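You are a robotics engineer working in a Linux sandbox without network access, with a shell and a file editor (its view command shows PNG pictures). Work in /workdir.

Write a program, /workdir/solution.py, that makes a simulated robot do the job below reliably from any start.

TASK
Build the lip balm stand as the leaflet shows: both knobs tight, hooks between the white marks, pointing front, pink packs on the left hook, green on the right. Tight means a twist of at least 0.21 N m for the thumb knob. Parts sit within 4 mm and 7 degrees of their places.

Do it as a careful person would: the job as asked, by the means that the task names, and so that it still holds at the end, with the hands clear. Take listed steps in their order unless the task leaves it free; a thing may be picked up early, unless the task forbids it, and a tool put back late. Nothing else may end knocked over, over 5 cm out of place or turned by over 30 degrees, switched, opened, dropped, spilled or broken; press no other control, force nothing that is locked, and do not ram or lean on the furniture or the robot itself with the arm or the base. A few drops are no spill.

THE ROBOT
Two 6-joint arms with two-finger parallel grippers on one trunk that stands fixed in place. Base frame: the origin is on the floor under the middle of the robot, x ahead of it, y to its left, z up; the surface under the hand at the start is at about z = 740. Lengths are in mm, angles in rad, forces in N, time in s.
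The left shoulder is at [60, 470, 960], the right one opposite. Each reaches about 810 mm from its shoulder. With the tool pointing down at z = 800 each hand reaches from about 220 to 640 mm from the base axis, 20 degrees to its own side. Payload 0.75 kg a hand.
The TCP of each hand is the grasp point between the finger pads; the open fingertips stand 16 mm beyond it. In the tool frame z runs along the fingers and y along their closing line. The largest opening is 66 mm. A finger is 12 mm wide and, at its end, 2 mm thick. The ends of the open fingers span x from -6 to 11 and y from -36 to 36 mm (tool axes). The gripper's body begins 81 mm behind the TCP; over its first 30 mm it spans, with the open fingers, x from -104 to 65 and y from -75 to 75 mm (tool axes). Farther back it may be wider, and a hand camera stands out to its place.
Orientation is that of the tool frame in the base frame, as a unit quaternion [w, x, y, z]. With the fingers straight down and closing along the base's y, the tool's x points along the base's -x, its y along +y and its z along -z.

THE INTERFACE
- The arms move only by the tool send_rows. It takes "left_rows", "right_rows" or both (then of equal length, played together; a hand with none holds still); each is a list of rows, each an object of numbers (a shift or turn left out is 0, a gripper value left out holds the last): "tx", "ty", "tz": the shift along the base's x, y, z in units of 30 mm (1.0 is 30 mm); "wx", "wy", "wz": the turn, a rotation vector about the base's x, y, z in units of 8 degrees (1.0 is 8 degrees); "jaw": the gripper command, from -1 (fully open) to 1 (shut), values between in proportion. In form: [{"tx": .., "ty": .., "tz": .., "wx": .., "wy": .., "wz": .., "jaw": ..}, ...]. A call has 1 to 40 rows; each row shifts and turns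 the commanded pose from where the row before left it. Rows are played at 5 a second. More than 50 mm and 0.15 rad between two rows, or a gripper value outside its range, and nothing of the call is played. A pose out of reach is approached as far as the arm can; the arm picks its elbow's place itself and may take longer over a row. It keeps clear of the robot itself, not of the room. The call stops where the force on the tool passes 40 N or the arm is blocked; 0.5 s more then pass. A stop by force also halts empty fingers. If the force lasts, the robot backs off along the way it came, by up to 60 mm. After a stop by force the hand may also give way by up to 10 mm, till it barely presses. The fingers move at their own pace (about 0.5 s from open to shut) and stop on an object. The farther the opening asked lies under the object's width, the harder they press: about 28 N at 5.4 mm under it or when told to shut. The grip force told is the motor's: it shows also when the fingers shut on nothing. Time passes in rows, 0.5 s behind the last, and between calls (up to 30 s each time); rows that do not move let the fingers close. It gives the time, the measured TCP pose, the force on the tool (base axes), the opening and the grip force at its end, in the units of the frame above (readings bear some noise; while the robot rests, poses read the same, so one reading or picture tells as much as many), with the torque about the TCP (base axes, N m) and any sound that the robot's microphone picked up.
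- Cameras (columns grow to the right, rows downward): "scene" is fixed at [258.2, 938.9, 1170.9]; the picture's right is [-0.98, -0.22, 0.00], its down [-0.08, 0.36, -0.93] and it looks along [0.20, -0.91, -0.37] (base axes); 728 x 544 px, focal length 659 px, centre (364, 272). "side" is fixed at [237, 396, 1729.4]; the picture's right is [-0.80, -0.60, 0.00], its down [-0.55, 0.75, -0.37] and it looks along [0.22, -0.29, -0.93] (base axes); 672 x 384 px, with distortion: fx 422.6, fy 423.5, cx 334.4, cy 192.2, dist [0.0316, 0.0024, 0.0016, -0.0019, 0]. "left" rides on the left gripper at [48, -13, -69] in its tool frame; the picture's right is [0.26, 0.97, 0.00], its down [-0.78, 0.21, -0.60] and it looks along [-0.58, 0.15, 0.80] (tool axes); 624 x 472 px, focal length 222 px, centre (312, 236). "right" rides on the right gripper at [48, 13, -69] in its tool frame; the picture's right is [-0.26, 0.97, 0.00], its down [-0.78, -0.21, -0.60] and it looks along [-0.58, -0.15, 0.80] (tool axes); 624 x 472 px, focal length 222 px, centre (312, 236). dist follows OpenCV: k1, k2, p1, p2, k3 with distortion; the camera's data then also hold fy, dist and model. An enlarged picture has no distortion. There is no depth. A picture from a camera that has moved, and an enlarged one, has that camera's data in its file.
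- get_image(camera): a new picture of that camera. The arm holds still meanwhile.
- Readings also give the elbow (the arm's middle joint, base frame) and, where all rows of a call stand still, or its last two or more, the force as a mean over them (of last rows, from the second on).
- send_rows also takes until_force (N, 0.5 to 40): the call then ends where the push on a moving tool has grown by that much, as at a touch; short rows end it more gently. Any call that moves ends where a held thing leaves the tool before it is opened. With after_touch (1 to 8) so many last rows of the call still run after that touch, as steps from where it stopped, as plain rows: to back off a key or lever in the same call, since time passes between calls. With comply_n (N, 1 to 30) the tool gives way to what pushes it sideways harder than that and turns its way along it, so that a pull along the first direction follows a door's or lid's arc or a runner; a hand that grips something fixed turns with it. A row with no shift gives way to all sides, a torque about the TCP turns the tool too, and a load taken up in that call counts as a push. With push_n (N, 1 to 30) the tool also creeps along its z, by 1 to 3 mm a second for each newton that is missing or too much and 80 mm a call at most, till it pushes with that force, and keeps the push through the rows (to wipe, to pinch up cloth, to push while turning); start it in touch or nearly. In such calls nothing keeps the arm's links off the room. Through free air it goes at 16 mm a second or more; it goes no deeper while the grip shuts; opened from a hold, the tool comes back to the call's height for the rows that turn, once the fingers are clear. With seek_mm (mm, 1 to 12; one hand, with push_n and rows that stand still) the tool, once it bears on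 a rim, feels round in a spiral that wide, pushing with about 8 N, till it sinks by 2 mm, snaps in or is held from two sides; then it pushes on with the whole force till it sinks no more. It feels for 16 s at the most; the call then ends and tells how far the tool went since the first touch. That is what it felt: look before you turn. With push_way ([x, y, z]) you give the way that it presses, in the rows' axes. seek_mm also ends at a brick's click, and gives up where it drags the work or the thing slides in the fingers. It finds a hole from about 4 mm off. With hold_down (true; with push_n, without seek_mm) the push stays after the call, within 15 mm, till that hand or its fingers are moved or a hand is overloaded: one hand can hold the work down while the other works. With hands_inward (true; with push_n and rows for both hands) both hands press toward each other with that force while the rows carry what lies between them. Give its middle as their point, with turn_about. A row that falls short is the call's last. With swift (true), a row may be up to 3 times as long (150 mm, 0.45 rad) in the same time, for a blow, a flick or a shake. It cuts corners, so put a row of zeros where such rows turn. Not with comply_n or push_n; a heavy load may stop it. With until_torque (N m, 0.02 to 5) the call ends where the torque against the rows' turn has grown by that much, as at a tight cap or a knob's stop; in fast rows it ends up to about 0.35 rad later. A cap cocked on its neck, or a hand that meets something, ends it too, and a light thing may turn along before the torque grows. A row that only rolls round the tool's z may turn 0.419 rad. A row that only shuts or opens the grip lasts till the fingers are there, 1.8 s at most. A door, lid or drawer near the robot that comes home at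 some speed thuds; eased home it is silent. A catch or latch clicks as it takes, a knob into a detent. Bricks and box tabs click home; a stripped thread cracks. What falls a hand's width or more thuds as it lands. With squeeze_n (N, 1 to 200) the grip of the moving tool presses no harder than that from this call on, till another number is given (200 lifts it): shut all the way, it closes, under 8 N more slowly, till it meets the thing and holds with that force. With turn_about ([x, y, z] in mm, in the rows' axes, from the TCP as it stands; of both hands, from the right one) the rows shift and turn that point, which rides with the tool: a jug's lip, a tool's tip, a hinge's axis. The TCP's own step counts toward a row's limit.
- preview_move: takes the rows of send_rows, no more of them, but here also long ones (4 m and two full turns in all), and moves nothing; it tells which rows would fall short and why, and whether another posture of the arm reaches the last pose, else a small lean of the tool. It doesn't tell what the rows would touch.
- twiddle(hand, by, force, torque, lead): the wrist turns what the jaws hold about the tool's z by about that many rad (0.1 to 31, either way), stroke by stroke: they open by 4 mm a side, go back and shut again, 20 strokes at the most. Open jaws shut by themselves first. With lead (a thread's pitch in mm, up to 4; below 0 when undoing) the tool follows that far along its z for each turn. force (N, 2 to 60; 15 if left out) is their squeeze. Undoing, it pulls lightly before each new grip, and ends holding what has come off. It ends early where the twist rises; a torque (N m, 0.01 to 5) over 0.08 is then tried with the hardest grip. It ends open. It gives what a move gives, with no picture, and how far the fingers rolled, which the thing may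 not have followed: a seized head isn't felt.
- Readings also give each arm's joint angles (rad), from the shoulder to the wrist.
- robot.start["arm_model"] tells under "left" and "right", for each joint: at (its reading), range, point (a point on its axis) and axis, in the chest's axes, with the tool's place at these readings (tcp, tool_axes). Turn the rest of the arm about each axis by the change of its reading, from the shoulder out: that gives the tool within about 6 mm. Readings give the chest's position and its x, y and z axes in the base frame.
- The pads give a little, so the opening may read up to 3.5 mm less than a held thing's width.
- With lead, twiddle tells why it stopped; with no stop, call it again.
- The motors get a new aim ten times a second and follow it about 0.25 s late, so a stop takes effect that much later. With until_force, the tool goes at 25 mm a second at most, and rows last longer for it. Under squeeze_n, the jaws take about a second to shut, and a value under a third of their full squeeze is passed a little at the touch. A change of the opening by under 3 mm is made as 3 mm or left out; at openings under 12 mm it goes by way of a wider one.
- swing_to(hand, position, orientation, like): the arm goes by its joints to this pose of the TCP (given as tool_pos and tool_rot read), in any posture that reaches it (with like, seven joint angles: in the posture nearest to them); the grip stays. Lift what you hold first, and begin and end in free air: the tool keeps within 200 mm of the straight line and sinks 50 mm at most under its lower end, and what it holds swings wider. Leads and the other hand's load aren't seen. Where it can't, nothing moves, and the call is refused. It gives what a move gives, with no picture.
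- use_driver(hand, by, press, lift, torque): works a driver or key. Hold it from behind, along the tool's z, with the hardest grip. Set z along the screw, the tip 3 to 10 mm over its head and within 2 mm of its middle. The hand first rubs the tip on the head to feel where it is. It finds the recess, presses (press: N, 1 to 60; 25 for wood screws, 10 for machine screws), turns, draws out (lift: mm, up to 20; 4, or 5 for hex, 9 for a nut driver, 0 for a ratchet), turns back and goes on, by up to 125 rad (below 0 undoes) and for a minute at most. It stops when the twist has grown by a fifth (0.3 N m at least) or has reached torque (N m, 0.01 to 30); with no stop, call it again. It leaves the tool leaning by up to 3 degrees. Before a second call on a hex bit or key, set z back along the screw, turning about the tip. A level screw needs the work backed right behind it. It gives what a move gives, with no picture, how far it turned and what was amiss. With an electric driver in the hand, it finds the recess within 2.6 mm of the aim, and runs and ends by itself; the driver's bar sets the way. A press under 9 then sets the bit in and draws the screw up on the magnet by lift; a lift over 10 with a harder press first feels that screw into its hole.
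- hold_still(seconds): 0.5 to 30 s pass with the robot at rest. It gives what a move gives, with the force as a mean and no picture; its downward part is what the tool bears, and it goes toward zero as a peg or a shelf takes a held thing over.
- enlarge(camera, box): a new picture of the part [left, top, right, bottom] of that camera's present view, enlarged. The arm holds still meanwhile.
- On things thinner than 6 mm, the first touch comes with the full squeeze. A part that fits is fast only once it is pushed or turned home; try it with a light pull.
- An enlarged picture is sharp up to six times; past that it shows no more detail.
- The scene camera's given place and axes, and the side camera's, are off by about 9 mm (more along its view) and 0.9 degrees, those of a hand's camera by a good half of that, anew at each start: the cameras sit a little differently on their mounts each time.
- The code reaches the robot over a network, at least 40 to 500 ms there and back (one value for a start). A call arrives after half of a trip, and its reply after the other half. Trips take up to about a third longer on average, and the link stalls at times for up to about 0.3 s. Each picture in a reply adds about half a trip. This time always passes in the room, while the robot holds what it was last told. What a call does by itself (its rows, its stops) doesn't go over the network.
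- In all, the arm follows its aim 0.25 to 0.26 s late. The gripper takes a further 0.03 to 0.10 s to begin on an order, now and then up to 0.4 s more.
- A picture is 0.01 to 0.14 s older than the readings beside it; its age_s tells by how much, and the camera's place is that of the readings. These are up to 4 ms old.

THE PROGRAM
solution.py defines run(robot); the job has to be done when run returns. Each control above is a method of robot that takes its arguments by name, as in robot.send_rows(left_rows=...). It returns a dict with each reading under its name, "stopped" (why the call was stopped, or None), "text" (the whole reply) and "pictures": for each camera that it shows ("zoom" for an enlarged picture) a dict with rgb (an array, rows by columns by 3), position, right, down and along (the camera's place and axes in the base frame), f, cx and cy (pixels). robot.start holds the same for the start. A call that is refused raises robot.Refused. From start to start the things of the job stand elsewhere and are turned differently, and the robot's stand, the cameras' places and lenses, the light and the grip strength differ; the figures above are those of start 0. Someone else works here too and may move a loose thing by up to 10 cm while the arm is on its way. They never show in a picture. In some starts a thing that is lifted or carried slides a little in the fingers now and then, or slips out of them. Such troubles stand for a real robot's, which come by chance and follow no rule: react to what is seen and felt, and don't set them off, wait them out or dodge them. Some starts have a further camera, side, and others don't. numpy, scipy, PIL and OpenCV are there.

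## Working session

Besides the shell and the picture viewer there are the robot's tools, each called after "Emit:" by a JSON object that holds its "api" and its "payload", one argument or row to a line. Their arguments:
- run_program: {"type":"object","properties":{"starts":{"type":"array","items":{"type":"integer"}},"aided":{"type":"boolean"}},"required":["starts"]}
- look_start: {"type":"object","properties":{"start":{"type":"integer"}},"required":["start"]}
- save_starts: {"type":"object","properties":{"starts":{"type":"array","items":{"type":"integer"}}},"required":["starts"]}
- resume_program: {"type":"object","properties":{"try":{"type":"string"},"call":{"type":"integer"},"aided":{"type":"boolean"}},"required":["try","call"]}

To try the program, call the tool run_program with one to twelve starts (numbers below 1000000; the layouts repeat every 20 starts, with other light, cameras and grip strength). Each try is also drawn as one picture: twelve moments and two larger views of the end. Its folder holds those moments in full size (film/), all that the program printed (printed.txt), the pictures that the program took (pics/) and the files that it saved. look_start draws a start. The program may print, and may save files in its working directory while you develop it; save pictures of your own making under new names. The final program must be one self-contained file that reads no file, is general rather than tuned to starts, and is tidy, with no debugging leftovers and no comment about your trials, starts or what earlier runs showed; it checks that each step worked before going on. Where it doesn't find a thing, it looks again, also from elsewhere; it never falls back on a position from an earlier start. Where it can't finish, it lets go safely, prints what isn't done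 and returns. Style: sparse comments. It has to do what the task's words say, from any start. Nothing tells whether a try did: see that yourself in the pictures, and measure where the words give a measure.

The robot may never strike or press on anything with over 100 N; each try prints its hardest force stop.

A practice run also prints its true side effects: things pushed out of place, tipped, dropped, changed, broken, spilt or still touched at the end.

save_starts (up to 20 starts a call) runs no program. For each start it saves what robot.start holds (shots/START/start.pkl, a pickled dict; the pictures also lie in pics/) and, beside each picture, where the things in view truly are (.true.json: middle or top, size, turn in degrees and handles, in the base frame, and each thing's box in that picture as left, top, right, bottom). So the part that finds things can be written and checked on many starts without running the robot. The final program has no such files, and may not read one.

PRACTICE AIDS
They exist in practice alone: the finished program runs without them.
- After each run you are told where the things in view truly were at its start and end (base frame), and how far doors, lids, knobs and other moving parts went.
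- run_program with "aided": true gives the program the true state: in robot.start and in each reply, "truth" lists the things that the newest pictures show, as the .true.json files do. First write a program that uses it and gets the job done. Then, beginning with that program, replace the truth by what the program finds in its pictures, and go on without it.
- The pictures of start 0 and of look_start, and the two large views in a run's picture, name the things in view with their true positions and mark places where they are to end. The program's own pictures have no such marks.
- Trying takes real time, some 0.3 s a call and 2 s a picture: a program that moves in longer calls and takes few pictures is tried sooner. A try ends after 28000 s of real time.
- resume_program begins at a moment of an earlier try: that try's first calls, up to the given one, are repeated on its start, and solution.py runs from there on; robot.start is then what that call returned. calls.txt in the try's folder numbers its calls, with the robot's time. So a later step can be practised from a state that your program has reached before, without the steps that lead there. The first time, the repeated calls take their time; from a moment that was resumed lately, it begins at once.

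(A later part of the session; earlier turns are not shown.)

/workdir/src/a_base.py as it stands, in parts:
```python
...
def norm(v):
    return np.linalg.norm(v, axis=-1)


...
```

```bash
cd /workdir; cat src/j_main.py
```

```text
from i_job import *

# ---------------------------------------------------------------- the job

ATTEMPTS, PULLS, HOPELESS = 8, 24, 60


class Job:
    def __init__(self, robot):
        self.world = World(robot)
        self.hands, self.finder = Hands(self.world), Finder(self.world)
        self.planner = self.hands.planner
        self.base, self.steps = leaflet_steps()
        self.places = sum(self.steps, [])
        self.base.part = next(body for body in self.world.lost if body.kind == "foot")
        self.reviewed, self.pulls = False, 0

    def spares(self, kind):
        """The parts of this kind that aren't mounted; one that is in a hand comes alone."""
        loose = [part for part in self.world.all(kind) if not any(place.part is part for place in self.places)]
        return [part for part in loose if part.parent in self.world.arms] or loose

    def cost(self, part, place):
        plan = self.planner.plan(part, place.ways(self.base.part.pose))
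        return plan.cost if plan else HOPELESS

    def choose(self, places):
        """The price of the place to fill next, its part and the place, with an eye on the step's other place."""
        loads, options = [arm.load for arm in self.world.arms if arm.load], []
        for place in places:
            for part in self.spares(place.kind):
                price, kept = self.cost(part, place), (part.parent, part.local)
                total = price - 100 * (part in loads)
                part.parent, part.local, place.part = self.base.part, place.nominal, part
                for other in places:
                    if other is not place and not loads:
                        total += 0.9 * min([self.cost(spare, other) for spare in self.spares(other.kind)], default=0)
                (part.parent, part.local), place.part = kept, None
                options.append((total, price, part, place))
        return min(options, key=lambda option: option[0])[1:]

    def draw_foot(self):
        """Draws the foot toward where the hands get at it best; False if that can't be done."""
        pull = self.pulls < PULLS and self.planner.drag(self.base.part)
        if pull:
            self.pulls += 1
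            self.world.park(self.world.other(pull[0]), loaded=True)
            self.hands.drag(self.base.part, *pull)
        return bool(pull)

    def mount(self, part, place):
        hands, self.reviewed = self.hands, False
        seat = place.seat @ place.turn(hands.fetch(part, place.ways(self.base.part.pose)))
        skill = dict(post=hands.set_post, bar=hands.set_bar, knob=hands.set_knob, hook=hands.set_hook).get(place.kind, hands.set_pack)
        skill(part, place, seat)

    def misfit(self, place):
        """Looks how far a mounted part is from its seat."""
        world, part, support, pivot = self.world, place.part, place.on.part, place.fit.pivot
        part.loosen(np.add(place.fit.sigmas, place.fit.stray) / 2)
        world.survey(part, support, np.r_[outline(part), around(apply(part.pose, pivot), 30)], tolerance(0.9, 0.9, 2, 2.5),
                     world.nearest(part.pose[:3, 3]), 3, [support.parent] * bool(support.parent), views=2)
        return gap(place.seat @ shift(pivot), part.seat @ shift(pivot))

    def finish(self, place):
        """Tightens, or checks and corrects, a part that has been put in its place."""
        if place.kind == "knob":
            good = self.hands.tighten(place.part, place.on.part)
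        else:
            good = norm((self.misfit(place) / place.fit.limits).reshape(2, 3)).max() <= 1
        if not good:
            place.corrections += 1
            if place.corrections <= 4 and (place.kind == "knob" or self.correct(place)):
                return
        place.done, place.good = True, good
        if good and place.kind in ("post", "bar"):
            # From now on its height is that of the stop that it rests on.
            part, fit = place.part, place.fit
            part.place(part.parent, shift((place.seat - part.seat)[:3, 3] * Z) @ part.seat, fit.sigmas * (1 - 0.9 * np.eye(6)[2]), fit.pivot)

    def correct(self, place):
        """Slides a hook or a pack to its place; a post or the bar is left to be taken up again."""
        part = place.part
        if place.kind in ("post", "bar"):
            place.part = None
            return True
        plan = self.planner.shifting(part, place.on.part.pose @ place.seat)
        if plan:
            self.reviewed = False
            self.hands.grasp(plan.arm, part, plan.grip)
            place.part = None
            (self.hands.slide_hook if place.kind == "hook" else self.hands.slide_pack)(part, place)
        return bool(plan)

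    def advance(self):
        """Does the next thing that the leaflet asks for; at the end it checks the hooks and packs once more."""
        step = next((step for step in self.steps if not all(place.done for place in step)), None)
        if step is None:
            for place in sum(self.steps[3:], []):
                place.done, self.reviewed = False, True
            return
        waiting = [place for place in step if not place.done]
        begun = [place for place in waiting if place.part]
        if begun:
            return self.finish(begun[0])
        ahead = waiting + (self.steps[4] if step is self.steps[3] else [])
        if not all(self.planner.reaches(place, self.base.part) for place in ahead) and self.draw_foot():
            return
        price, part, place = self.choose(waiting)
        if price > DEAR and self.draw_foot():
            return
        if price == HOPELESS and part.parent in self.world.arms:
            self.hands.lay_down(part)
            raise Trouble("the %s had to be put down" % NAMES[part.kind])
        self.mount(part, place)

    def withdraw(self, arm):
        """Frees the hand from whatever it was doing."""
        world, part, arm.ahead = self.world, arm.load, []
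        if not part:
            if world.clearance(arm, arm.width)(arm.q[None])[0] < 15:
                arm.grip(min(66, max(arm.width + 8, 14)))
                world.retreat(arm)
            return
        for place in self.places:
            if place.kind == part.kind and not place.part and place.on.part in world.things:
                corners = place.on.part.pose @ place.way
                way = np.array([pose[:3, 3] for a, b in zip(corners, corners[1:]) for pose in between(a, b, 4)])
                k = np.argmin(norm(way - part.pose[:3, 3]))
                if k and norm(way[k] - part.pose[:3, 3]) < 30:
                    path = arm.solve(np.array([shift(point - way[k]) @ arm.pose for point in way[k::-1]]))
                    if arm.chain.follows(path):
                        world.make_room(arm, path)
                        arm.drive(path)
                    return

    def recover(self, trouble):
        """Gets the hands clear and finds again what has gone missing."""
        world = self.world
        body = trouble.body if trouble.body in world.things else None
        for arm in world.arms:
            self.withdraw(arm)
        if body and body.parent in world.arms:
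            if not self.hands.find_in_hand(body):
                self.hands.lay_down(body)
        elif body:
            for arm in world.arms:
                if arm.load:
                    world.park(arm, loaded=True)
            world.forget(body)
        for place in self.places:
            if place.part not in world.things:
                place.part, place.done = None, False
        for lost in world.lost * world.stocked:
            for place in self.places:
                if place.kind == lost.kind and not place.part and place.on.part in world.things and lost in world.lost:
                    if norm(gap(place.on.part.pose @ place.seat, lost.pose)[:3]) < 90 and self.finder.probe(
                            lost, place.on.part, place.seat, np.add(place.fit.sigmas, place.fit.stray), place.fit.pivot):
                        place.part = lost
        self.finder.take_stock()

    def let_go(self):
        """Leaves both hands empty and clear of the work, as far as that can be done."""
        for arm in sorted(self.world.arms, key=lambda arm: bool(arm.load)) * 2:
            try:
                self.withdraw(arm)
                if arm.load:
                    self.hands.lay_down(arm.load)
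                self.world.park(arm)
            except Trouble as trouble:
                print("While withdrawing:", trouble)

    def run(self):
        best, failures, trouble = 0, 0, Trouble()
        for arm in self.world.arms:
            self.world.gauge_fingers(arm)
        while failures < ATTEMPTS and not (self.reviewed and all(place.done for place in self.places)):
            try:
                if trouble:
                    self.recover(trouble)
                trouble = None
                self.advance()
            except Trouble as new:
                print("Trying again:", new)
                trouble, failures = new, failures + 1
            if sum(place.done for place in self.places) > best:
                best, failures = best + 1, 0
        self.let_go()
        undone = [place.name for place in self.places if not (place.done and place.good)]
        print("Not done: " + ", ".join(undone) if undone else "The stand is built.")


def run(robot):
    Job(robot).run()
```

```bash
cd /workdir; cat > tmp/pk.py <<'EOF'
import sys,glob,re,numpy as np
R=[]
for run in sys.argv[1:]:
  for d in sorted(glob.glob(f'/workdir/runs/{run}*')):
    l=[x for x in open(d+'/log.txt') if 'SCORE' in x]
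    if not l: continue
    D={}
    for part in l[-1].split('SCORE ')[1].split(' | '):
        n=part.split()[0]; f=re.findall(r'\[(.*?)\]y(-?\d+)t(-?\d+)',part)
        D[n]=np.array([[float(v) for v in a.split()] for a,_,_ in f])
    row=[]
    for x in (42,-42):
        h=D['hook'][np.argmin(abs(D['hook'][:,0]-x))]
        for y in (2,-28):
            q=np.array([x,y,165]); p=D['pack'][np.argmin(np.linalg.norm(D['pack']-q,axis=1))]
            row.append(np.r_[p-q, h-[x,-13.5,213]])
    row=np.array(row); R.append(row)
    print(d[-11:], 'bar %5.1f'%(D['bar'][0,1]-30), 'hookx', row[::2,3].round(1),'hooky', row[::2,4].round(1), 'dy foot', row[:,1].round(1), 'dy hook', (row[:,1]-row[:,4]).round(1), 'max', np.linalg.norm(row[:,:3],axis=1).max().round(1))
R=np.array(R)
print('foot', R[...,:3].mean(0).round(2), R[...,:3].std(0).round(2))
print('hook', (R[...,:3]-R[...,3:]).mean(0).round(2), (R[...,:3]-R[...,3:]).std(0).round(2))
EOF
python3 tmp/pk.py 046 047; sed -n '/^class Fit/,/^class Planner/p' src/g_plan.py | head -120
```

```text
046_start55 bar   0.1 hookx [-0.9  0.8] hooky [0.7 0.4] dy foot [-0.3 -0.6 -0.6 -0.7] dy hook [-1.  -1.3 -1.  -1.1] max 1.4
046_start56 bar   0.0 hookx [1.9 1.4] hooky [0.8 0.7] dy foot [-0.5  0.3 -1.8  0. ] dy hook [-1.3 -0.5 -2.5 -0.7] max 2.5
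046_start57 bar  -0.9 hookx [1.6 0.2] hooky [ 0.3 -0.4] dy foot [-1.3 -0.5 -1.  -2.1] dy hook [-1.6 -0.8 -0.6 -1.7] max 2.1
046_start58 bar   0.1 hookx [ 2.  -0.3] hooky [0.6 0.1] dy foot [-0.9  0.  -0.3 -0.4] dy hook [-1.5 -0.6 -0.4 -0.5] max 2.7
046_start59 bar   0.0 hookx [ 1.6 -0.5] hooky [0. 1.] dy foot [-0.5 -0.5 -0.5 -0.5] dy hook [-0.5 -0.5 -1.5 -1.5] max 2.4
046_start60 bar  -0.7 hookx [1.4 2.3] hooky [-0.5 -0.5] dy foot [-1.7 -1.1 -1.7 -0.1] dy hook [-1.2 -0.6 -1.2  0.4] max 2.5
046_start61 bar   0.6 hookx [ 0.5 -1.6] hooky [0.7 0.2] dy foot [-0.5  0.1 -0.2 -1.6] dy hook [-1.2 -0.6 -0.4 -1.8] max 2.2
046_start62 bar   0.3 hookx [ 1.2 -0.6] hooky [0.4 0.4] dy foot [ 1.  -0.4  0.1  0.8] dy hook [ 0.6 -0.8 -0.3  0.4] max 1.7
046_start63 bar  -1.0 hookx [1.4 1.2] hooky [ 0.2 -0.4] dy foot [-2.3 -1.3 -2.9 -0.9] dy hook [-2.5 -1.5 -2.5 -0.5] max 3.2
046_start64 bar  -0.5 hookx [0.  1.1] hooky [ 0.5 -0.4] dy foot [-0.2  0.3 -2.  -0.7] dy hook [-0.7 -0.2 -1.6 -0.3] max 2.4
046_start68 bar   0.1 hookx [ 0.6 -0.9] hooky [0.9 0.9] dy foot [ 0.4 -0.7 -1.5 -0.7] dy hook [-0.5 -1.6 -2.4 -1.6] max 2.0
046_start69 bar  -1.7 hookx [1.4 0.8] hooky [-0.4 -0.3] dy foot [-1.5 -2.5 -2.8 -2.5] dy hook [-1.1 -2.1 -2.5 -2.2] max 3.1
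047_start65 bar  -1.9 hookx [ 0.2 -0.1] hooky [-1.6 -1.5] dy foot [-3.1 -2.2 -2.9 -4. ] dy hook [-1.5 -0.6 -1.4 -2.5] max 4.0
047_start66 bar  -0.9 hookx [2.1 2.5] hooky [-0.6 -1.2] dy foot [-1.5 -1.6 -0.2 -1.3] dy hook [-0.9 -1.   1.  -0.1] max 3.0
047_start67 bar   0.0 hookx [-0.5  1.4] hooky [0.9 1.1] dy foot [-0.5  1.4  1.6  0.6] dy hook [-1.4  0.5  0.5 -0.5] max 2.4
047_start70 bar  -1.8 hookx [-1.5 -0.3] hooky [-1.3 -2.1] dy foot [-2.5 -0.7 -4.2 -1.5] dy hook [-1.2  0.6 -2.1  0.6] max 4.3
047_start71 bar  -0.3 hookx [-0.2  0.9] hooky [1.  0.7] dy foot [ 0.4  2.  -0.9 -0.6] dy hook [-0.6  1.  -1.6 -1.3] max 2.1
047_start72 bar   2.2 hookx [-0.3  1. ] hooky [2.5 2.4] dy foot [2.1 1.9 3.1 1.8] dy hook [-0.4 -0.6  0.7 -0.6] max 3.3
047_start73 bar   0.0 hookx [1. 1.] hooky [0.5 0.5] dy foot [ 1. -1.  1.  0.] dy hook [ 0.5 -1.5  0.5 -0.5] max 1.7
047_start74 bar  -0.8 hookx [-0.2  1.3] hooky [ 0.1 -0.3] dy foot [-0.3  0.5 -0.8 -1. ] dy hook [-0.4  0.4 -0.5 -0.7] max 2.3
047_start75 bar   0.1 hookx [1.  0.8] hooky [0.1 0.4] dy foot [-0.8 -0.9  0.4  0.3] dy hook [-0.9 -1.  -0.  -0.1] max 1.6
047_start76 bar  -0.7 hookx [ 0.5 -1.2] hooky [-0.5  0.4] dy foot [-0.9 -1.   0.   0.7] dy hook [-0.4 -0.5 -0.4  0.3] max 1.5
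047_start77 bar  -0.9 hookx [ 0.  -1.7] hooky [-0.8 -0.9] dy foot [-0.8 -0.9 -0.6 -1. ] dy hook [ 0.  -0.1  0.3 -0.1] max 1.7
047_start78 bar   0.1 hookx [ 2.1 -0.2] hooky [1.6 1.1] dy foot [1.2 2.1 0.7 0.5] dy hook [-0.4  0.5 -0.4 -0.6] max 2.8
foot [[ 0.59 -0.58 -0.67]
 [ 0.52 -0.3   0.08]
 [ 0.49 -0.75 -0.58]
 [ 0.42 -0.62  0.12]] [[1.   1.2  0.47]
 [0.93 1.2  0.28]
 [1.05 1.56 0.49]
 [1.09 1.19 0.33]]
hook [[-0.12 -0.84 -0.54]
 [-0.18 -0.56  0.21]
 [ 0.1  -0.85 -0.46]
 [ 0.04 -0.72  0.25]] [[0.38 0.67 0.5 ]
 [0.53 0.75 0.41]
 [0.34 1.06 0.5 ]
 [0.34 0.82 0.43]]
```

```bash
cd /workdir; cat src/i_job.py
```

```text
from h_find import *

# ---------------------------------------------------------------- handling the parts

CREEP, FIRM = 2.9, 0.42
MOST_PULL = GIVE * [7, 9, 7, 2, 2, 0.5]


class Hands:
    """The skills. Each raises Trouble if it doesn't come off."""

    def __init__(self, world):
        self.world, self.planner = world, Planner(world)

    def opening(self, arm, part, tool, width):
        """The widest useful opening that the neighbours leave room for."""
        blocks, spares = self.world.blocks([part]), np.array([16, 13, 10, 8, 6])
        rooms = np.array([block_gap(moved_balls(tool, arm.finger_balls(width + spare)), blocks) for spare in spares])
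        return width + spares[np.argmax(rooms >= np.minimum(rooms[-1], spares / 2) - 0.5)]

    def grasp(self, arm, part, grip):
        world = self.world
        giver = part.parent if part.parent in world.arms else None
        world.travel(arm, arm.solve(part.pose @ grip.entry @ BACK), self.opening(arm, part, part.pose @ grip.entry, grip.span))
        for back in (-18, -4):
            near = around(apply(part.pose @ grip.entry, PAD), 18)
            points = near if back > -10 and part.kind in ("post", "bar") else np.r_[near, outline(part)]
            if not part.parent:
                part.loosen(LYING)
            world.survey(part, arm, points, tolerance(1.2, 1.2, 2.5, 2.5), None if giver else world.other(arm), 1)
            if not self.planner.allows(arm, part.pose @ grip.entry, grip.span, part):
                raise Trouble("the %s has shifted" % NAMES[part.kind])
            if not arm.line(part.pose @ grip.entry @ shift(0, 0, back), 6):
                raise Trouble("something is in the way to the " + NAMES[part.kind])
            arm.settle(part.pose @ grip.entry @ shift(0, 0, back))
        for _ in range(2):
            arm.settle(part.pose @ grip.entry, rounds=2)
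            off = gap(np.eye(4), inverse(arm.pose @ shift(PAD)) @ part.pose @ grip.entry @ shift(PAD)) * [1, 0, 1, 0, 1, 0]
            if norm(off[:3]) < 2.8:
                arm.grip(0, squeeze_n=10 if grip.width == BLISTER else 200)
                break
        if grip.span > grip.width and grip.width + 1 < arm.width < grip.span + 2:
            self.draw_out(arm, part)
            raise Trouble("the %s had to be drawn into the open first" % NAMES[part.kind])
        if not max(0.22 * grip.width, grip.width - 4.5) < arm.width < grip.width + 1.9:
            self.planner.shun(part.kind, grip)
            raise Trouble("the %s wasn't caught" % NAMES[part.kind])
        if part.parent in world.all("block"):
            part.parent.loosen(3 * LYING)
        askew = 1 + (grip.span > grip.width)
        part.place(arm, nudge(shift(PAD), off) @ inverse(grip.pose @ shift(PAD)), askew * IN_HAND, apply(grip.pose, PAD))
        arm.load, arm.hold = part, grip
        if giver:
            self.release(giver)

    def draw_out(self, arm, post):
        """Slides a post that has stayed askew between the fingers toward the side that the hand leans to."""
        way, start = unit(np.cross(post.pose[:3, 2], Z)), arm.pose
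        moves = np.array([shift(-np.sign(way @ start[:3, 2]) * way * far + 2 * Z) for far in range(15, 51, 5)])
        blocks = [(ALOFT @ pose, half) for pose, half in self.world.blocks([post])]
        balls = np.r_[moved_balls(post.pose, post.shape.balls), moved_balls(start, arm.hand_balls(arm.width + 11))]
        move = moves[np.argmax(np.minimum(block_gap(moved_balls(ALOFT @ moves, balls), blocks), 15) + np.arange(len(moves)) / 10)]
        arm.line(move @ start, 4)
        post.place(None, shift(gap(start, arm.pose)[:3] * [1, 1, 0]) @ post.pose, FLAT, apply(inverse(post.pose) @ start, PAD))
        self.release(arm)
        self.world.survey(post, arm, outline(post), tolerance(1.5, 1.5, 2, 2), self.world.other(arm), 1)

    def release(self, arm):
        arm.load = None
        arm.grip(arm.width + 11)
        self.world.retreat(arm)

    def lift(self, part, astride):
        """Raises the part just taken. A hook that sits astride binds unless it is pulled at its saddle and rocked."""
        arm, start, pose = part.parent, part.parent.pose, part.pose
        rows = np.arange(1, 9)
        rocks = np.c_[1.5 * np.sin(rows * np.pi / 4) - 1, 0 * rows, 1.5 * np.sin(rows * np.pi / 2)] * DEG @ pose[:3, :3].T

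        def rise():
            return arm.pose[2, 3] - start[2, 3]

        for _ in range(8):
            if astride and rise() < 21:
                tools = [shift(0, 0, rise() + row) @ spin(rock, apply(pose, -8 * Z)) @ start for row, rock in zip(rows, rocks)]
                arm.drive(arm.solve(np.array(tools)), force=6 * Z, point=part.seat[:3, 3])
        if not astride or rise() >= 21:
            arm.line(LIFT @ start, 6)
        if rise() < 32:
            arm.line(start, 3)
            part.place(None, pose, FALLEN)
            self.release(arm)
            raise Missing(part, "sticks")

    def check_hold(self, part):
        part.loosen(SLIP / 2)
        self.world.survey(part, part.parent, outline(part), tolerance(1.5, 1.5, 2.5, 2.5), self.world.other(part.parent), 1)

    def find_in_hand(self, part):
        """Looks for a held part that has slid or swung far in the fingers."""
        world, arm, seat = self.world, part.parent, part.seat
        for swing in np.array([0, 25, -25, 50, -50, 80, -80]) * DEG:
            part.place(arm, spin(swing * Y, PAD) @ seat, 2.5 * SLIP, apply(inverse(seat), PAD))
            try:
                world.survey(part, arm, outline(part), tolerance(1.5, 1.5, 2.5, 2.5), world.other(arm), 1 + (swing == 0))
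                return True
            except Missing:
                part.place(arm, seat, SLIP, apply(inverse(seat), PAD))
        return False

    def lay_down(self, part):
        """Puts the held part on the table, where it has to be found anew."""
        arm, pose = part.parent, self.planner.berth(part)
        if pose is not None:
            self.world.travel(arm, arm.solve(LIFT @ pose @ inverse(part.seat)))
            arm.line(pose @ inverse(part.seat), 4, until_force=15)
            part.place(None, part.pose, FALLEN)
            self.release(arm)
            self.world.forget(part)

    def fetch(self, part, ways):
        """Gets the part into a hand and to the start of one of the ways; gives that way's number."""
        world, planner = self.world, self.planner
        for _ in range(7):
            plan = planner.plan(part, ways)
            if plan is None:
                raise Missing(part, "can't be got at")
            arm, taker = plan.arm, world.other(plan.arm)
            if arm.load is not part:
                astride = part.kind == "hook" and part.pose[2, 3] > TABLE + 45 and part.pose[2, 2] > 0.9
                self.grasp(arm, part, plan.grip)
                self.lift(part, astride)
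                self.check_hold(part)
            elif not plan.second:
                world.travel(arm, arm.solve(ways[plan.way][0] @ inverse(part.seat)))
                return plan.way
            else:
                world.travel(arm, arm.solve(plan.meeting @ plan.grip.pose))
                self.check_hold(part)
                if norm(gap(inverse(plan.grip.pose), part.seat)[3:]) < 8 * DEG:
                    self.grasp(taker, part, plan.second)
                    self.check_hold(part)
        self.lay_down(part)
        raise Trouble("no good grip on the " + NAMES[part.kind])

    def align(self, part, target, seat, point, points, tolerances, also=()):
        """Brings the held part to a pose in the target's frame, checked by sight."""
        world, arm = self.world, part.parent
        for look in range(3):
            world.survey(part, target, points, tolerances, world.other(arm), 1 if look else 3, also)
            miss = gap(part.pose @ shift(point), target.pose @ seat @ shift(point))
            if norm(miss[:3]) < 2.5 and norm(miss[3:]) < 1.2 * DEG and look:
                return
            tool = target.pose @ seat @ inverse(part.seat)
            if not self.planner.allows(arm, tool, arm.width, part):
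                raise Trouble("the %s has shifted in the fingers" % NAMES[part.kind])
            arm.settle(tool, apply(part.seat, point))

    def offset(self, part, target, seat):
        return apply(inverse(target.pose @ seat), part.pose[:3, 3])

    def sink(self, part, target, seat, rim, stir):
        """Lowers the held part past a rim that lies this high over its seat; where it catches, it stirs and comes anew."""
        arm, aim = part.parent, np.zeros(3)

        def tool(offset):
            return target.pose @ seat @ shift(offset) @ inverse(part.seat)

        for peck in range(3):
            if peck:
                arm.line(tool(aim + (rim + 4) * Z), 3)
                arm.settle(tool(aim + (rim + 4) * Z), part.seat[:3, 3], 0.7, 2)
            arm.line(tool(aim + (rim - 6) * Z), 2)
            landed = self.offset(part, target, seat)
            if landed[2] > rim - 3.5:
                ring = [tool(aim + point + (rim - 3) * Z) for point in circle(1.5 * stir, 8)] + [tool(aim + (rim - 6) * Z)]
                arm.drive(arm.solve(np.array(ring)), force=-4 * Z, point=part.seat[:3, 3])
            if self.offset(part, target, seat)[2] < rim - 3.5:
                return arm.line(tool(-2 * Z), 3)
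            aim = (aim - 0.6 * landed + self.world.random.normal(0, 0.4 * stir, 3)) * [1, 1, 0]
        return False

    def insert(self, part, target, seat, rim, point, points, tolerances, also=(), stir=1.1):
        """Lowers the held part to its seat and sees that it has got there."""
        world, arm = self.world, part.parent
        for _ in range(6):
            self.align(part, target, shift(0, 0, rim + 5) @ seat, point, points, tolerances, also)
            sunk = self.sink(part, target, seat, rim, stir)
            self.steady()
            part.loosen(SLIP / 2)
            if sunk:
                world.survey(part, target, np.r_[points, outline(part)], tolerance(1.2, 1, 3, 5), world.other(arm), 2, also)
                miss = self.offset(part, target, seat)
                if miss[2] < 3 and norm(miss[:2]) < 6:
                    return
            arm.line(shift(0, 0, max(3, rim + 6 - self.offset(part, target, seat)[2])) @ arm.pose, 3)
        raise Trouble("the %s doesn't go into its place" % NAMES[part.kind])

    def leave(self, part, place, rise=0.0):
        """Lets go of a part that now rests at its place."""
        arm, place.part = part.parent, part
        part.place(place.on.part, shift(0, 0, rise) @ place.seat, place.fit.sigmas, place.fit.pivot)
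        self.release(arm)
        self.steady()

    def steady(self):
        """The stand's top has some play and its foot slides, so they may lie elsewhere after a touch."""
        for foot in self.world.all("foot"):
            foot.loosen(LYING / 4)
            for body in self.world.all("post", "bar"):
                if body.parent is foot:
                    body.loosen([0, 0, 0, 0.008, 0.008, 0.005] if body.kind == "post" else [1.5, 1.5, 0.1, 0.008, 0.002, 0.008])

    def set_post(self, post, place, seat):
        world, foot = self.world, place.on.part
        mouth = apply(foot.pose @ seat, 36 * Z)
        world.survey(post, foot, np.r_[outline(post), around(mouth, 20)], tolerance(1.5, 1.5, 0.7, 2), world.other(post.parent))
        self.insert(post, foot, seat, 36, 0 * Z, around(mouth + 8 * Z, 24), tolerance(0.6, 1, 1, 1.5))
        self.leave(post, place)

    def set_bar(self, bar, place, seat):
        world, foot, posts = self.world, place.on.part, self.world.all("post")
        studs = np.concatenate([around(apply(post.pose, 224 * Z), 25) for post in posts])
        world.survey(bar, foot, np.r_[studs, outline(bar)], tolerance(1, 1.5, 1, 1), world.other(bar.parent), 3, posts)
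        self.insert(bar, foot, seat, 33, 0 * Z, studs, tolerance(0.6, 1, 1, 0.4), posts)
        self.leave(bar, place)

    def set_knob(self, knob, place, seat):
        post = place.on.part
        top = around(apply(post.pose, 224 * Z), 28)
        self.insert(knob, post, shift(0, 0, 7.9) @ seat, 6, 0 * Z, top, tolerance(0.5, 1, 2, 1e3), self.world.all("bar"))
        self.leave(knob, place, 7.9)

    def thread_left(self, knob, post, watcher):
        """How far the knob has yet to turn before it meets the bar."""
        world, points = self.world, around(knob.pose[:3, 3] + 5 * Z, 28)
        knob.loosen([0, 0, 0.5, 0, 0, 0])
        self.steady()
        world.survey(knob, post, points, tolerance(1, 0.25, 3, 1e3), watcher, 2, world.all("bar"))
        return (knob.seat[2, 3] - BAR_Z + FLOOR_Z) / LEAD

    def wrench(self, arm, path):
        """Turns in small steps; True if the knob stands firm: the twist is high, or the fingers ride over its corners."""
        twist, widths = 0, [arm.width]
        for q in np.linspace(path[0], path[-1], 12)[1:]:
            if twist < FIRM:
                arm.drive([q])
                twist, widths = max(twist, arm.twist), widths + [arm.width]
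        return twist >= FIRM or (twist > -0.25 * arm.pose[2, 2] and np.ptp(widths) > 0.7)

    def tighten(self, knob, post):
        """Runs the knob down in long strokes, then in short ones; True once it has stood firm twice."""
        world = self.world
        arm, grips = self.planner.stroke(knob, knob.pose)
        if arm is None:
            raise Trouble("no way to turn the knob")
        stride, swift = (3, dict(swift=True)) if grips[0][2, 2] < -0.99 else (1, {})
        arm.ahead = arm.solve(knob.pose @ grips[::3])
        world.travel(arm, arm.solve(knob.pose @ grips[0] @ BACK), 43)
        world.survey(knob, arm, around(knob.pose[:3, 3], 40), tolerance(1, 1, 1e3, 1e3), world.other(arm), 1, [post])
        arm.line(knob.pose @ grips[0], 6)
        left, firm, crept, unseen, stalled = self.thread_left(knob, post, world.other(arm)), 0, 0, 0, 0
        wary = False
        while firm < 2 and crept < 12:
            arm.settle(knob.pose @ grips[0])
            path, short = arm.solve(knob.pose @ grips), wary or left <= CREEP
            world.make_room(arm, path)
            arm.grip(0, squeeze_n=200)
            if not 26 < arm.width < 34:
                raise Trouble("the knob wasn't caught")
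            if short:
                wary = self.wrench(arm, path[:7])
                firm += wary
            else:
                path = path[:int((left - CREEP + 0.8) / STROKE_STEP) + 1]
                wary = not arm.drive(path[::-stride][::-1], force=-3 * Z, **swift) or arm.twist > FIRM
            done = np.argmin(np.abs(path - arm.q).max(1))
            arm.drive([arm.q])
            arm.grip(43)
            arm.drive(path[:done + 1:stride][::-1], **swift)
            arm.learn()
            turned = done * STROKE_STEP
            crept, unseen = crept + max(turned, 0.5) * short, unseen + max(turned, 0.5)
            knob.local, left = shift(0, 0, -LEAD * min(turned, max(left, 0))) @ knob.local, left - turned
            if unseen > 4 or left < 6 or wary:
                hoped, left = left, self.thread_left(knob, post, world.other(arm))
                stalled, unseen = (stalled + unseen) * (left > hoped + 0.6 * unseen and left > CREEP), 0
            if stalled > 14:
                raise Trouble("the knob doesn't run down")
        arm.ahead = []
        world.retreat(arm)
        post.parent.loosen(3 * LYING)
        world.survey(post.parent, arm, outline(post.parent), tolerance(2, 2, 2, 1), world.other(arm), 1)
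        return firm == 2 and left < 2.5 * CREEP

    def set_hook(self, hook, place, seat):
        world, bar = self.world, place.on.part
        world.survey(hook, bar, outline(hook, bar), tolerance(1.5, 1.5, 1, 0.6), world.other(hook.parent))
        saddle = around(apply(bar.pose @ seat, 8 * Z), 30)
        self.insert(hook, bar, shift(0, -0.4, 0) @ seat, 17, -17 * Z, saddle, tolerance(0.5, 1, 1.5, 1), stir=1.5)
        self.slide_hook(hook, place)

    def slide_hook(self, hook, place):
        """Centres the held hook between its marks and lets go."""
        world, bar, arm = self.world, place.on.part, hook.parent
        for _ in range(4):
            hook.loosen(SLIP / 3)
            world.survey(hook, bar, around(hook.pose[:3, 3], 35), tolerance(0.5, 1, 3, 3), world.other(arm), 1)
            miss = gap(place.seat, inverse(bar.pose) @ hook.pose)
            if (np.abs(miss) > [40, 4, 7, 0.25, 0.25, 0.2]).any():
                raise Trouble("the hook doesn't sit on the bar")
            if abs(miss[0]) < 1.2 and miss[2] < 2:
                break
            arm.settle(shift(bar.pose[:3, :3] @ (miss[:3] * [-1, 0, -1] + Z)) @ arm.pose, hook.seat[:3, 3], tolerance=0.7)
            self.steady()
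        self.leave(hook, place)

    def set_pack(self, pack, place, seat):
        world, arm, hook = self.world, pack.parent, place.on.part
        way = [shift(0, -7, 0) @ place.way[1], *place.way[1:]]
        world.survey(pack, hook, outline(pack, hook), tolerance(1.5, 1.5, 1.5, 2), world.other(arm), 3, [hook.parent])
        self.align(pack, hook, way[0], HOLE, around(apply(hook.pose @ way[1], HOLE), 35), tolerance(0.7, 0.7, 2, 2))
        path = arm.solve(hook.pose @ np.array([pose for a, b in zip(way, way[1:]) for pose in between(a, b, 3)]) @ inverse(pack.seat))
        world.make_room(arm, path)
        arm.drive(path)
        self.slide_pack(pack, place, 12)

    def slide_pack(self, pack, place, reach=45):
        """Brings the held pack, which is on the rod, to its depth and lets go."""
        world, arm, hook = self.world, pack.parent, place.on.part
        goal = shift(0, 0, 1.5) @ place.seat
        for look in range(4):
            pack.loosen(SLIP / (3 if look else 1))
            self.steady()
            world.survey(pack, hook, outline(pack, hook), tolerance(0.8, 1, 2, 2), world.other(arm), 1, [hook.parent])
            miss = gap(goal @ shift(HOLE), inverse(hook.pose) @ pack.pose @ shift(HOLE))
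            if (np.abs(miss) > [7, reach, 8, 0.3, 0.4, 0.5]).any():
                raise Trouble("the pack isn't on the rod")
            if (np.abs(miss) < [2, 1.2, 2.5, 0.06, 0.08, 0.045]).all():
                break
            arm.settle(hook.pose @ goal @ inverse(pack.seat), apply(pack.seat, HOLE), tolerance=0.8)
        self.leave(pack, place)

    def drag(self, foot, arm, grip, poses):
        """Draws the foot along by a socket or post that lies loosely between the fingers."""
        world, fork, socket = self.world, grip.pose, apply(grip.pose, PAD)
        world.travel(arm, arm.solve(foot.pose @ fork @ BACK), grip.width + 12)
        world.survey(foot, arm, around(apply(foot.pose, socket), 60), tolerance(2, 2, 3, 3), world.other(arm), 1)
        poses = foot.pose @ inverse(poses[0]) @ poses
        arm.settle(poses[0] @ fork, tolerance=2)
        arm.grip(grip.width)
        path, pull, k = arm.solve(poses @ fork), np.zeros(6), 1
        world.make_room(arm, path)
        # The joints are soft, so the command creeps ahead till the foot comes along.
        for _ in range(4 * len(path)):
            if k < len(path) and arm.drive([path[k] + pull] * 2):
                pull = np.clip(pull + 0.7 * (path[k] - arm.q), -MOST_PULL, MOST_PULL)
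                k += norm(apply(arm.pose, PAD) - apply(poses[k], socket)) < 7
            else:
                break
        here = arm.q
        arm.drive([here + share * (arm.chain.solve(arm.aim) - arm.lead(here)) for share in (0.75, 0.5, 0.25, 0, 0)])
        arm.grip(grip.width + 12)
        reached = poses[np.argmin(norm(apply(poses, socket) - apply(arm.pose_at(here), PAD)))]
        foot.place(None, reached, LYING * [6, 6, 1, 1, 1, 8], socket)
        self.steady()
        world.retreat(arm)
        world.survey(foot, arm, outline(foot), tolerance(2, 2, 2, 1), world.other(arm), 2)
        start, aim = apply(poses[:2], socket)
        if norm(apply(foot.pose, socket) - start) < 15:
            self.planner.futile.append(start + 60 * unit(aim - start))
```

```bash
cd /workdir; cat dev/run.py; cat tmp/sol_full.py; grep -n CHECKPOINT runs/047_start65/log.txt; tail -20 runs/047_start65/log.txt | cut -c1-260
```

```text
"""dev wrapper: logging, overlays, checkpoints"""
from tools import *
import json,re,tools,traceback,functools,f_world,d_vision,e_arm,i_job,h_find,copy,zlib
LOG=open('log.txt','w'); os.makedirs('dbg',exist_ok=True); S=dict(rec=None,pic=0,t=0,base=0); T0=time.process_time(); SERVO=[]
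def log(*a): print(f"[{S['rec'].n if S['rec'] else 0} t{S['t']:.0f} c{time.process_time()-T0:.0f}]",*a,file=LOG,flush=True)
def wrapm(cls,name,after):
    f=getattr(cls,name)
    @functools.wraps(f)
    def g(s,*a,**k):
        r=f(s,*a,**k); after(s,r,*a,**k); return r
    setattr(cls,name,g)
def before(cls,name,pre):
    f=getattr(cls,name)
    @functools.wraps(f)
    def g(s,*a,**k): pre(s,*a,**k); return f(s,*a,**k)
    setattr(cls,name,g)
def _call(w,r,name,**k):
    S['t']=r.get('time',S['t'])
    if r.get('stopped') or 'out of reach' in r['text']: log('STOP',name,r.get('stopped'),r['text'][-200:].replace('\n',' ') if not r.get('stopped') else '')
    for l in r['text'].split('\n'):
        if 'sound' in l or 'heard' in l: log('SOUND',l)
wrapm(World,'call',_call)
def _snap(w,p,camera,*a,**k):
    S['pic']+=1; p.number=S['pic']; p.im=p.rgb[...,::-1].copy(); cv2.imwrite(f'dbg/{p.number}.jpg',p.im); p.truth=S['rec'].truth; p.call=S['rec'].n
    if S.get('snaps',True):
        r=w.robot; w.robot=None; P=w.belief.P; w.belief.P=P.astype(np.float32)
        pickle.dump(dict(world=w,camera=camera,f=p.f,cx=p.centre[0]+.5,cy=p.centre[1]+.5,call=p.call,truth=p.truth,points=a[0] if a else None),open(f'dbg/{p.number}.pkl','wb')); w.robot=r; w.belief.P=P
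wrapm(World,'snap',_snap)
def _run(m,r,*a,**k):
    p,b=m.pairs[0]
    if not hasattr(p,'number') or isinstance(p.camera,Still) or m.count<14 or sys._getframe(2).f_code.co_name=='rate': return
    x=m.belief.x+m.basis@m.z; rel=lambda x:inverse(p.camera.state(x)[0])@b.state(x)[0]@shift(b.shape.middle)
    log(f'  pic{p.number} {p.camera.name} x{p.f/p.camera.lens.f:.1f} {b.kind} q{m.quality:.2f} n{m.count} z{norm(m.z):.1f} d{mm(gap(rel(m.belief.x),rel(x)))}')
wrapm(Match,'run',_run)
def _accept(m,r):
    p=m.pairs[0][0]
    if hasattr(p,'number'): draw(m.marks,{id(p):p.im}); cv2.imwrite(f'dbg/{p.number}.jpg',p.im)
wrapm(Match,'accept',_accept)
def _fit(w,r,p,b):
    if r<0 and hasattr(p,'number'):
        draw([Marks(p,b,w.cover(b,w.belief.x),w.belief.x,np.zeros((len(w.belief.x),0)))],{id(p):p.im}); cv2.imwrite(f'dbg/{p.number}.jpg',p.im); log('  NOTSEEN',b.kind,'pic',p.number)
wrapm(World,'fit',_fit)
wrapm(Arm,'settle',lambda a,r,M,point=PAD,*x,**k:log(' settle',a.hand,mm(gap(M@shift(point),a.pose@shift(point)))))
wrapm(Arm,'grip',lambda a,r,w,**k:log(' grip',a.hand,round(w,1),'->',a.width))
wrapm(World,'travel',lambda w,r,a,goal,*x,**k:log(' travel',a.hand,a.pose[:3,3].round(),'err',mm(gap(a.pose_at(goal),a.pose))))
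wrapm(World,'shy',lambda w,r,a:log('SHY',a.hand))
def terr(b,T):
    c=[np.array(t['centre']) for t in T or [] if t['name']==TN[b.kind]]
    if not c: return None
    k=apply(b.pose,b.shape.corners); e=np.array([apply(b.pose,b.shape.middle)-v for v in c]); return e[norm(e).argmin()]
def _survey(w,r,a,b,points,tol,*x,**k):
    J=w.doubt(a,b,points.mean(0),np.ones(6)); s=''
    if S['rec'].truth:
        ea=terr(a,S['rec'].truth); eb=None if b in w.arms else terr(b,S['rec'].truth)
        if ea is not None: s=f' abs{ea.round(1)}'+(f' rel{(ea-eb).round(1)}' if eb is not None else '')
    log(' survey',a.kind,'sigma',mm(np.sqrt(np.diag(J@w.belief.P@J.T)))+s)
wrapm(World,'survey',_survey)
def _plan(p,r,part,ways,*least):
    f=lambda g:f"at{apply(g.pose,PAD).round()} z{g.entry[:3,2].round(1)} y{g.entry[:3,1].round(1)}"
    if sys._getframe(2).f_code.co_name not in('cost','plan'): log('plan',part.kind,None if r is None else f'{r.cost:.1f} {r.arm.hand} {f(r.grip)}'+(f' -> {f(r.second)} H{r.meeting[:3,3].round()}' if r.second else ''))
wrapm(Planner,'plan',_plan); wrapm(Planner,'shifting',_plan)
def where(M): return f'{M[:3,3].round(1)} {np.degrees(np.arctan2(M[1,0],M[0,0])):.1f}'
wrapm(Planner,'drag',lambda p,r,foot:log('DRAG',where(foot.pose),r and (r[0].hand,apply(r[1].pose,PAD).round(),r[1].pose[:3,2].round(1),where(r[2][-1]))))
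wrapm(Hands,'drag',lambda h,r,foot,*a:log('DRAGGED',where(foot.pose)))
wrapm(Hands,'find_in_hand',lambda h,r,part:log('INHAND',r))
wrapm(Hands,'draw_out',lambda h,r,arm,post:log('DRAWN',post.pose[:3,3].round()))
before(Hands,'lay_down',lambda h,part:log('LAYDOWN',part.kind))
wrapm(Hands,'lift',lambda h,r,part,astride:astride and log('LIFTED'))
wrapm(Job,'choose',lambda j,r,places:log('PLACE',r[2].name,round(r[0],1)))
wrapm(Job,'misfit',lambda j,r,place:log('MISFIT',place.name,mm(r)))
wrapm(Job,'correct',lambda j,r,place:log('CORRECT',place.name,r))
wrapm(Finder,'probe',lambda f,r,body,parent,*a:log('PROBE',body.kind,'on',parent and parent.kind,r,terr(body,S['rec'].truth) if r else ''))
def _round(f,r,centre):
    w=f.world; ro=w.robot; w.robot=None; r=[p.picture for p in r]; pickle.dump(dict(world=w,pics=[p.number for p in r],cams=[p.camera.pose for p in r],centre=centre,kind=S['hunted'],truth=S['rec'].truth),open(f'hunt_{r[0].number}.pkl','wb')); w.robot=ro; log('HUNT',[p.number for p in r])
wrapm(Finder,'circle_round',_round); before(Finder,'hunt',lambda f,b,c:S.update(hunted=b.kind))
before(Finder,'scan',lambda f,c,kinds,late:log('SCAN',c.round(),[b.kind for b in f.world.lost if b.kind in kinds]))
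def _rate(f,r,plot,p,b,pose,s):
    if r[2].quality>.4 and r[0]==0: log(f"   veto pic{p.number} {b.kind} q{r[2].quality:.2f}",apply(r[1],b.shape.middle).round())
    if r[0]>.3: log(f'   rate pic{p.number} {b.kind} q{r[0]:.2f}',apply(r[1],b.shape.middle).round(),r[1][:3,2].round(1),r[1][:3,0].round(1))
wrapm(Finder,'rate',_rate)
def _spot(f,r,plot,b,fallen):
    if r: e=terr(b,S['rec'].truth); log('FOUND',b.kind,where(b.pose),None if e is None else e.round(1))
wrapm(Finder,'spot',_spot)
def _recover(j,t):
    if t.__traceback__: log('TROUBLE',t,'|',' < '.join(f.name for f in traceback.extract_tb(t.__traceback__)[::-1] if f.name not in('g','run')))
before(Job,'recover',_recover)
def _advance(j):
    n=sum(p.done for p in j.places)
    if n>S.get('n',-1): S['n']=n; save(j,n)
    if n>=S.get('until',99): raise SystemExit
before(Job,'advance',_advance)
wrapm(Hands,'sink',lambda j,r,part,target,seat,*a,**k:log(' sink',r,mm(gap(target.pose@seat,part.pose))))
wrapm(Hands,'insert',lambda j,r,part,target,seat,*a,**k:log(' inserted',part.kind,mm(gap(target.pose@seat,part.pose))))
wrapm(Hands,'thread_left',lambda j,r,*a:log(f' left {r:.1f} twist',[round(a.twist,2) for a in j.world.arms]))
wrapm(Planner,'stroke',lambda p,r,*a:sys._getframe(2).f_code.co_name=='tighten' and log('stroke',r[0] and (r[0].hand,len(r[1]),r[1][0][:3,2].round(2))))
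wrapm(Arm,'drive',lambda a,r,path,*x,**k:len(path)==1 and abs(a.twist)>.25 and log(f'   twist {a.twist:.2f} w{a.width}'))
def save(job,tag):
    w=job.world; r=w.robot; w.robot=None; h,pl=job.hands,job.planner; job.hands=job.planner=None
    pickle.dump((job,S['rec'].n),open(f'ck_{tag}.pkl','wb')); w.robot=r; job.hands,job.planner=h,pl; log('CHECKPOINT',tag,'call',S['rec'].n)
def load(robot,path):
    job,n=pickle.load(open('/workdir/runs/'+path,'rb')); S['rec']=job.world.robot=Recorder(robot); S['rec'].n=n; job.hands=Hands(job.world); job.planner=job.hands.planner
    job.world.gauge_fingers=lambda arm:None; World.__getstate__=lambda w:{k:v for k,v in vars(w).items() if k!='gauge_fingers'}
    vars(job).setdefault('pulls',0)
    for p in job.places: p.fit=FITS[p.kind]; vars(p).setdefault('good',p.done)
    for a in job.world.arms: a.chain.least[2]=.22
    w=job.world; w.stocked=True; vars(w).pop('room',0); job.finder.leads=[]; job.finder.last={}; fresh(w)
    for b in w.things+w.lost: b.shape=SHAPES[b.kind]
    return job
def fresh(w): vars(w).setdefault('surprises',0); vars(w).setdefault('cameras',[w.scene]+[a.camera for a in w.arms])
def new(robot):
    S['rec']=Recorder(robot); return Job(S['rec'])
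def score():
    r=S['rec']
    if not r.truth: return
    T=r.get_image(camera='scene').get('truth') or []; F=[t for t in T if t['name']=='stand foot']
    if not F: return
    json.dump(T,open('end.json','w')); Fi=inverse(truthpose(F[0])[1]); out=[]
    for n in ('square post','cross bar','thumb knob','display hook','lip balm pack'):
        out.append(n.split()[-1]+' '+' '.join(sorted(f"{apply(Fi,np.array(t['centre'],float)).round(1)}y{(t.get('yaw',0)-F[0]['yaw']+180)%360-180:.0f}t{t.get('tilt',0):.0f}" for t in T if t['name']==n)))
    log('SCORE',re.sub(' +',' ',' | '.join(out)))
def guarded(f):
    def run(robot):
        try: f(robot)
        except SystemExit: pass
        except Exception: log(traceback.format_exc()); print(traceback.format_exc()[-400:])
        try: score()
        except Exception: log(traceback.format_exc())
        log('END')
    return run
def load_world(robot,run,n):
    """the world as it was at picture n; resume at that picture's call"""
    w,p,s=snapshot(run,n); S['rec']=w.robot=Recorder(robot); S['rec'].n=s['call']; w.belief.P+=1e-9*np.eye(len(w.belief.x)); fresh(w); return w
def drop(arm):
    part=arm.load; arm.load=None; log('DROP',part.kind,apply(part.pose,part.shape.middle).round()); arm.grip(arm.width+14); arm.grip(0); arm.resume(); part.place(None,part.pose,np.zeros(6)); S['drop']=None
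    T=S['rec'].get_image(camera='scene').get('truth') or []; c=apply(part.pose,part.shape.middle)
    T=[t for t in T if t['name']==TN[part.kind]]; log('LIES',[(t['centre'],t.get('tilt')) for t in T])
    raise Missing(part,'has slipped out')
wrapm(Hands,'lift',lambda h,r,part,astride:S.get('drop')==(part.kind,'lift') and drop(part.parent))
wrapm(World,'travel',lambda w,r,a,*x,**k:a.load and S.get('drop')==(a.load.kind,'travel') and drop(a))
import sys; sys.path.insert(0,'/workdir/dev')
from run import *
@guarded
def run(robot):
    new(robot).run()
337:[100 t166 c42] CHECKPOINT 0 call 100
385:[135 t229 c48] CHECKPOINT 1 call 135
427:[163 t288 c55] CHECKPOINT 2 call 163
472:[190 t334 c59] CHECKPOINT 3 call 190
676:[416 t727 c71] CHECKPOINT 4 call 416
919:[723 t1220 c85] CHECKPOINT 5 call 723
1061:[844 t1468 c107] CHECKPOINT 6 call 844
1291:[1021 t1769 c129] CHECKPOINT 7 call 1021
1336:[1048 t1816 c133] CHECKPOINT 8 call 1048
1380:[1076 t1860 c136] CHECKPOINT 9 call 1076
1452:[1121 t1947 c144] CHECKPOINT 10 call 1121
1509:[1155 t2012 c149] CHECKPOINT 11 call 1155
[1165 t2012 c153]   pic327 left x3.7 bar q0.61 n124 z0.2 d[-0.4 -0.3 0.7 | -0.1 -0.1 0.0]
[1165 t2012 c153]   pic327 left x3.7 hook q0.71 n182 z0.4 d[0.1 0.0 -0.0 | 0.0 0.0 -0.1]
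[1165 t2012 c153]   pic327 left x3.7 pink q0.52 n253 z1.8 d[-0.2 1.7 -0.9 | 0.6 -0.7 -1.3]
[1165 t2012 c153]   pic327 left x3.7 pink q0.57 n254 z1.6 d[0.0 4.1 -4.2 | 0.7 0.3 -0.9]
[1166 t2012 c153]   pic328 scene x3.8 bar q0.82 n84 z0.4 d[-0.2 0.1 0.1 | -0.0 -0.0 -0.0]
[1166 t2012 c153]   pic328 scene x3.8 hook q0.82 n54 z1.7 d[0.0 -0.1 0.5 | 0.1 -0.1 0.2]
[1166 t2012 c153]   pic328 scene x3.8 pink q0.58 n116 z1.2 d[0.1 0.0 0.1 | 0.2 0.0 -0.1]
[1166 t2012 c153]  survey pink sigma [0.2 0.3 0.1 | 0.3 0.1 0.2] abs[-2.2  2.5  0.3] rel[-1.1  1.3 -0.3]
[1166 t2012 c153] MISFIT front pink pack [-0.1 -2.1 0.9 | -3.6 0.2 -0.2]
[1167 t2012 c154]   pic329 left x5.2 bar q0.55 n72 z1.3 d[-0.1 0.0 0.1 | -0.0 -0.1 -0.0]
[1167 t2012 c154]   pic329 left x5.2 bar q0.62 n72 z0.4 d[-0.3 0.5 -0.1 | 0.1 0.1 0.0]
[1167 t2012 c154]   pic329 left x5.2 hook q0.69 n169 z1.9 d[-0.0 0.2 -0.1 | -0.0 -0.1 0.0]
[1167 t2012 c154]   pic329 left x5.2 green q0.84 n231 z0.3 d[-0.0 0.1 -0.1 | 0.2 -0.2 -0.1]
[1168 t2012 c154]   pic330 scene x4.0 bar q0.80 n110 z0.5 d[0.0 0.0 0.0 | -0.0 0.0 -0.0]
[1168 t2012 c154]   pic330 scene x4.0 hook q0.66 n133 z1.2 d[-0.0 -0.0 -0.1 | 0.0 0.0 -0.1]
[1168 t2012 c154]   pic330 scene x4.0 green q0.71 n290 z1.4 d[-0.1 -0.0 -0.3 | 0.1 0.1 -0.1]
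[1168 t2012 c154]  survey green sigma [0.1 0.2 0.1 | 0.2 0.1 0.1] abs[-1.8  0.8 -0. ] rel[-0.8 -0.5 -0.5]
[1168 t2012 c154] MISFIT front green pack [-0.7 -0.3 0.6 | -2.4 0.7 -0.0]
[1171 t2037 c154] SCORE post [ 98.3 27.9 124. ]y-1t1 [-98.3 29.2 124. ]y-1t1 | bar [ 0. 28.1 212. ]y0t1 | knob [ 97.4 26.9 232. ]y56t1 [-98.2 28.2 232. ]y-85t1 | hook [ 42.2 -15.1 212. ]y0t3 [-42.1 -15. 212. ]y0t3 | pack [ 41.2 -30.2 165. ]y0t1 [ 42.2 -1.1 164
[1171 t2037 c154] END
```

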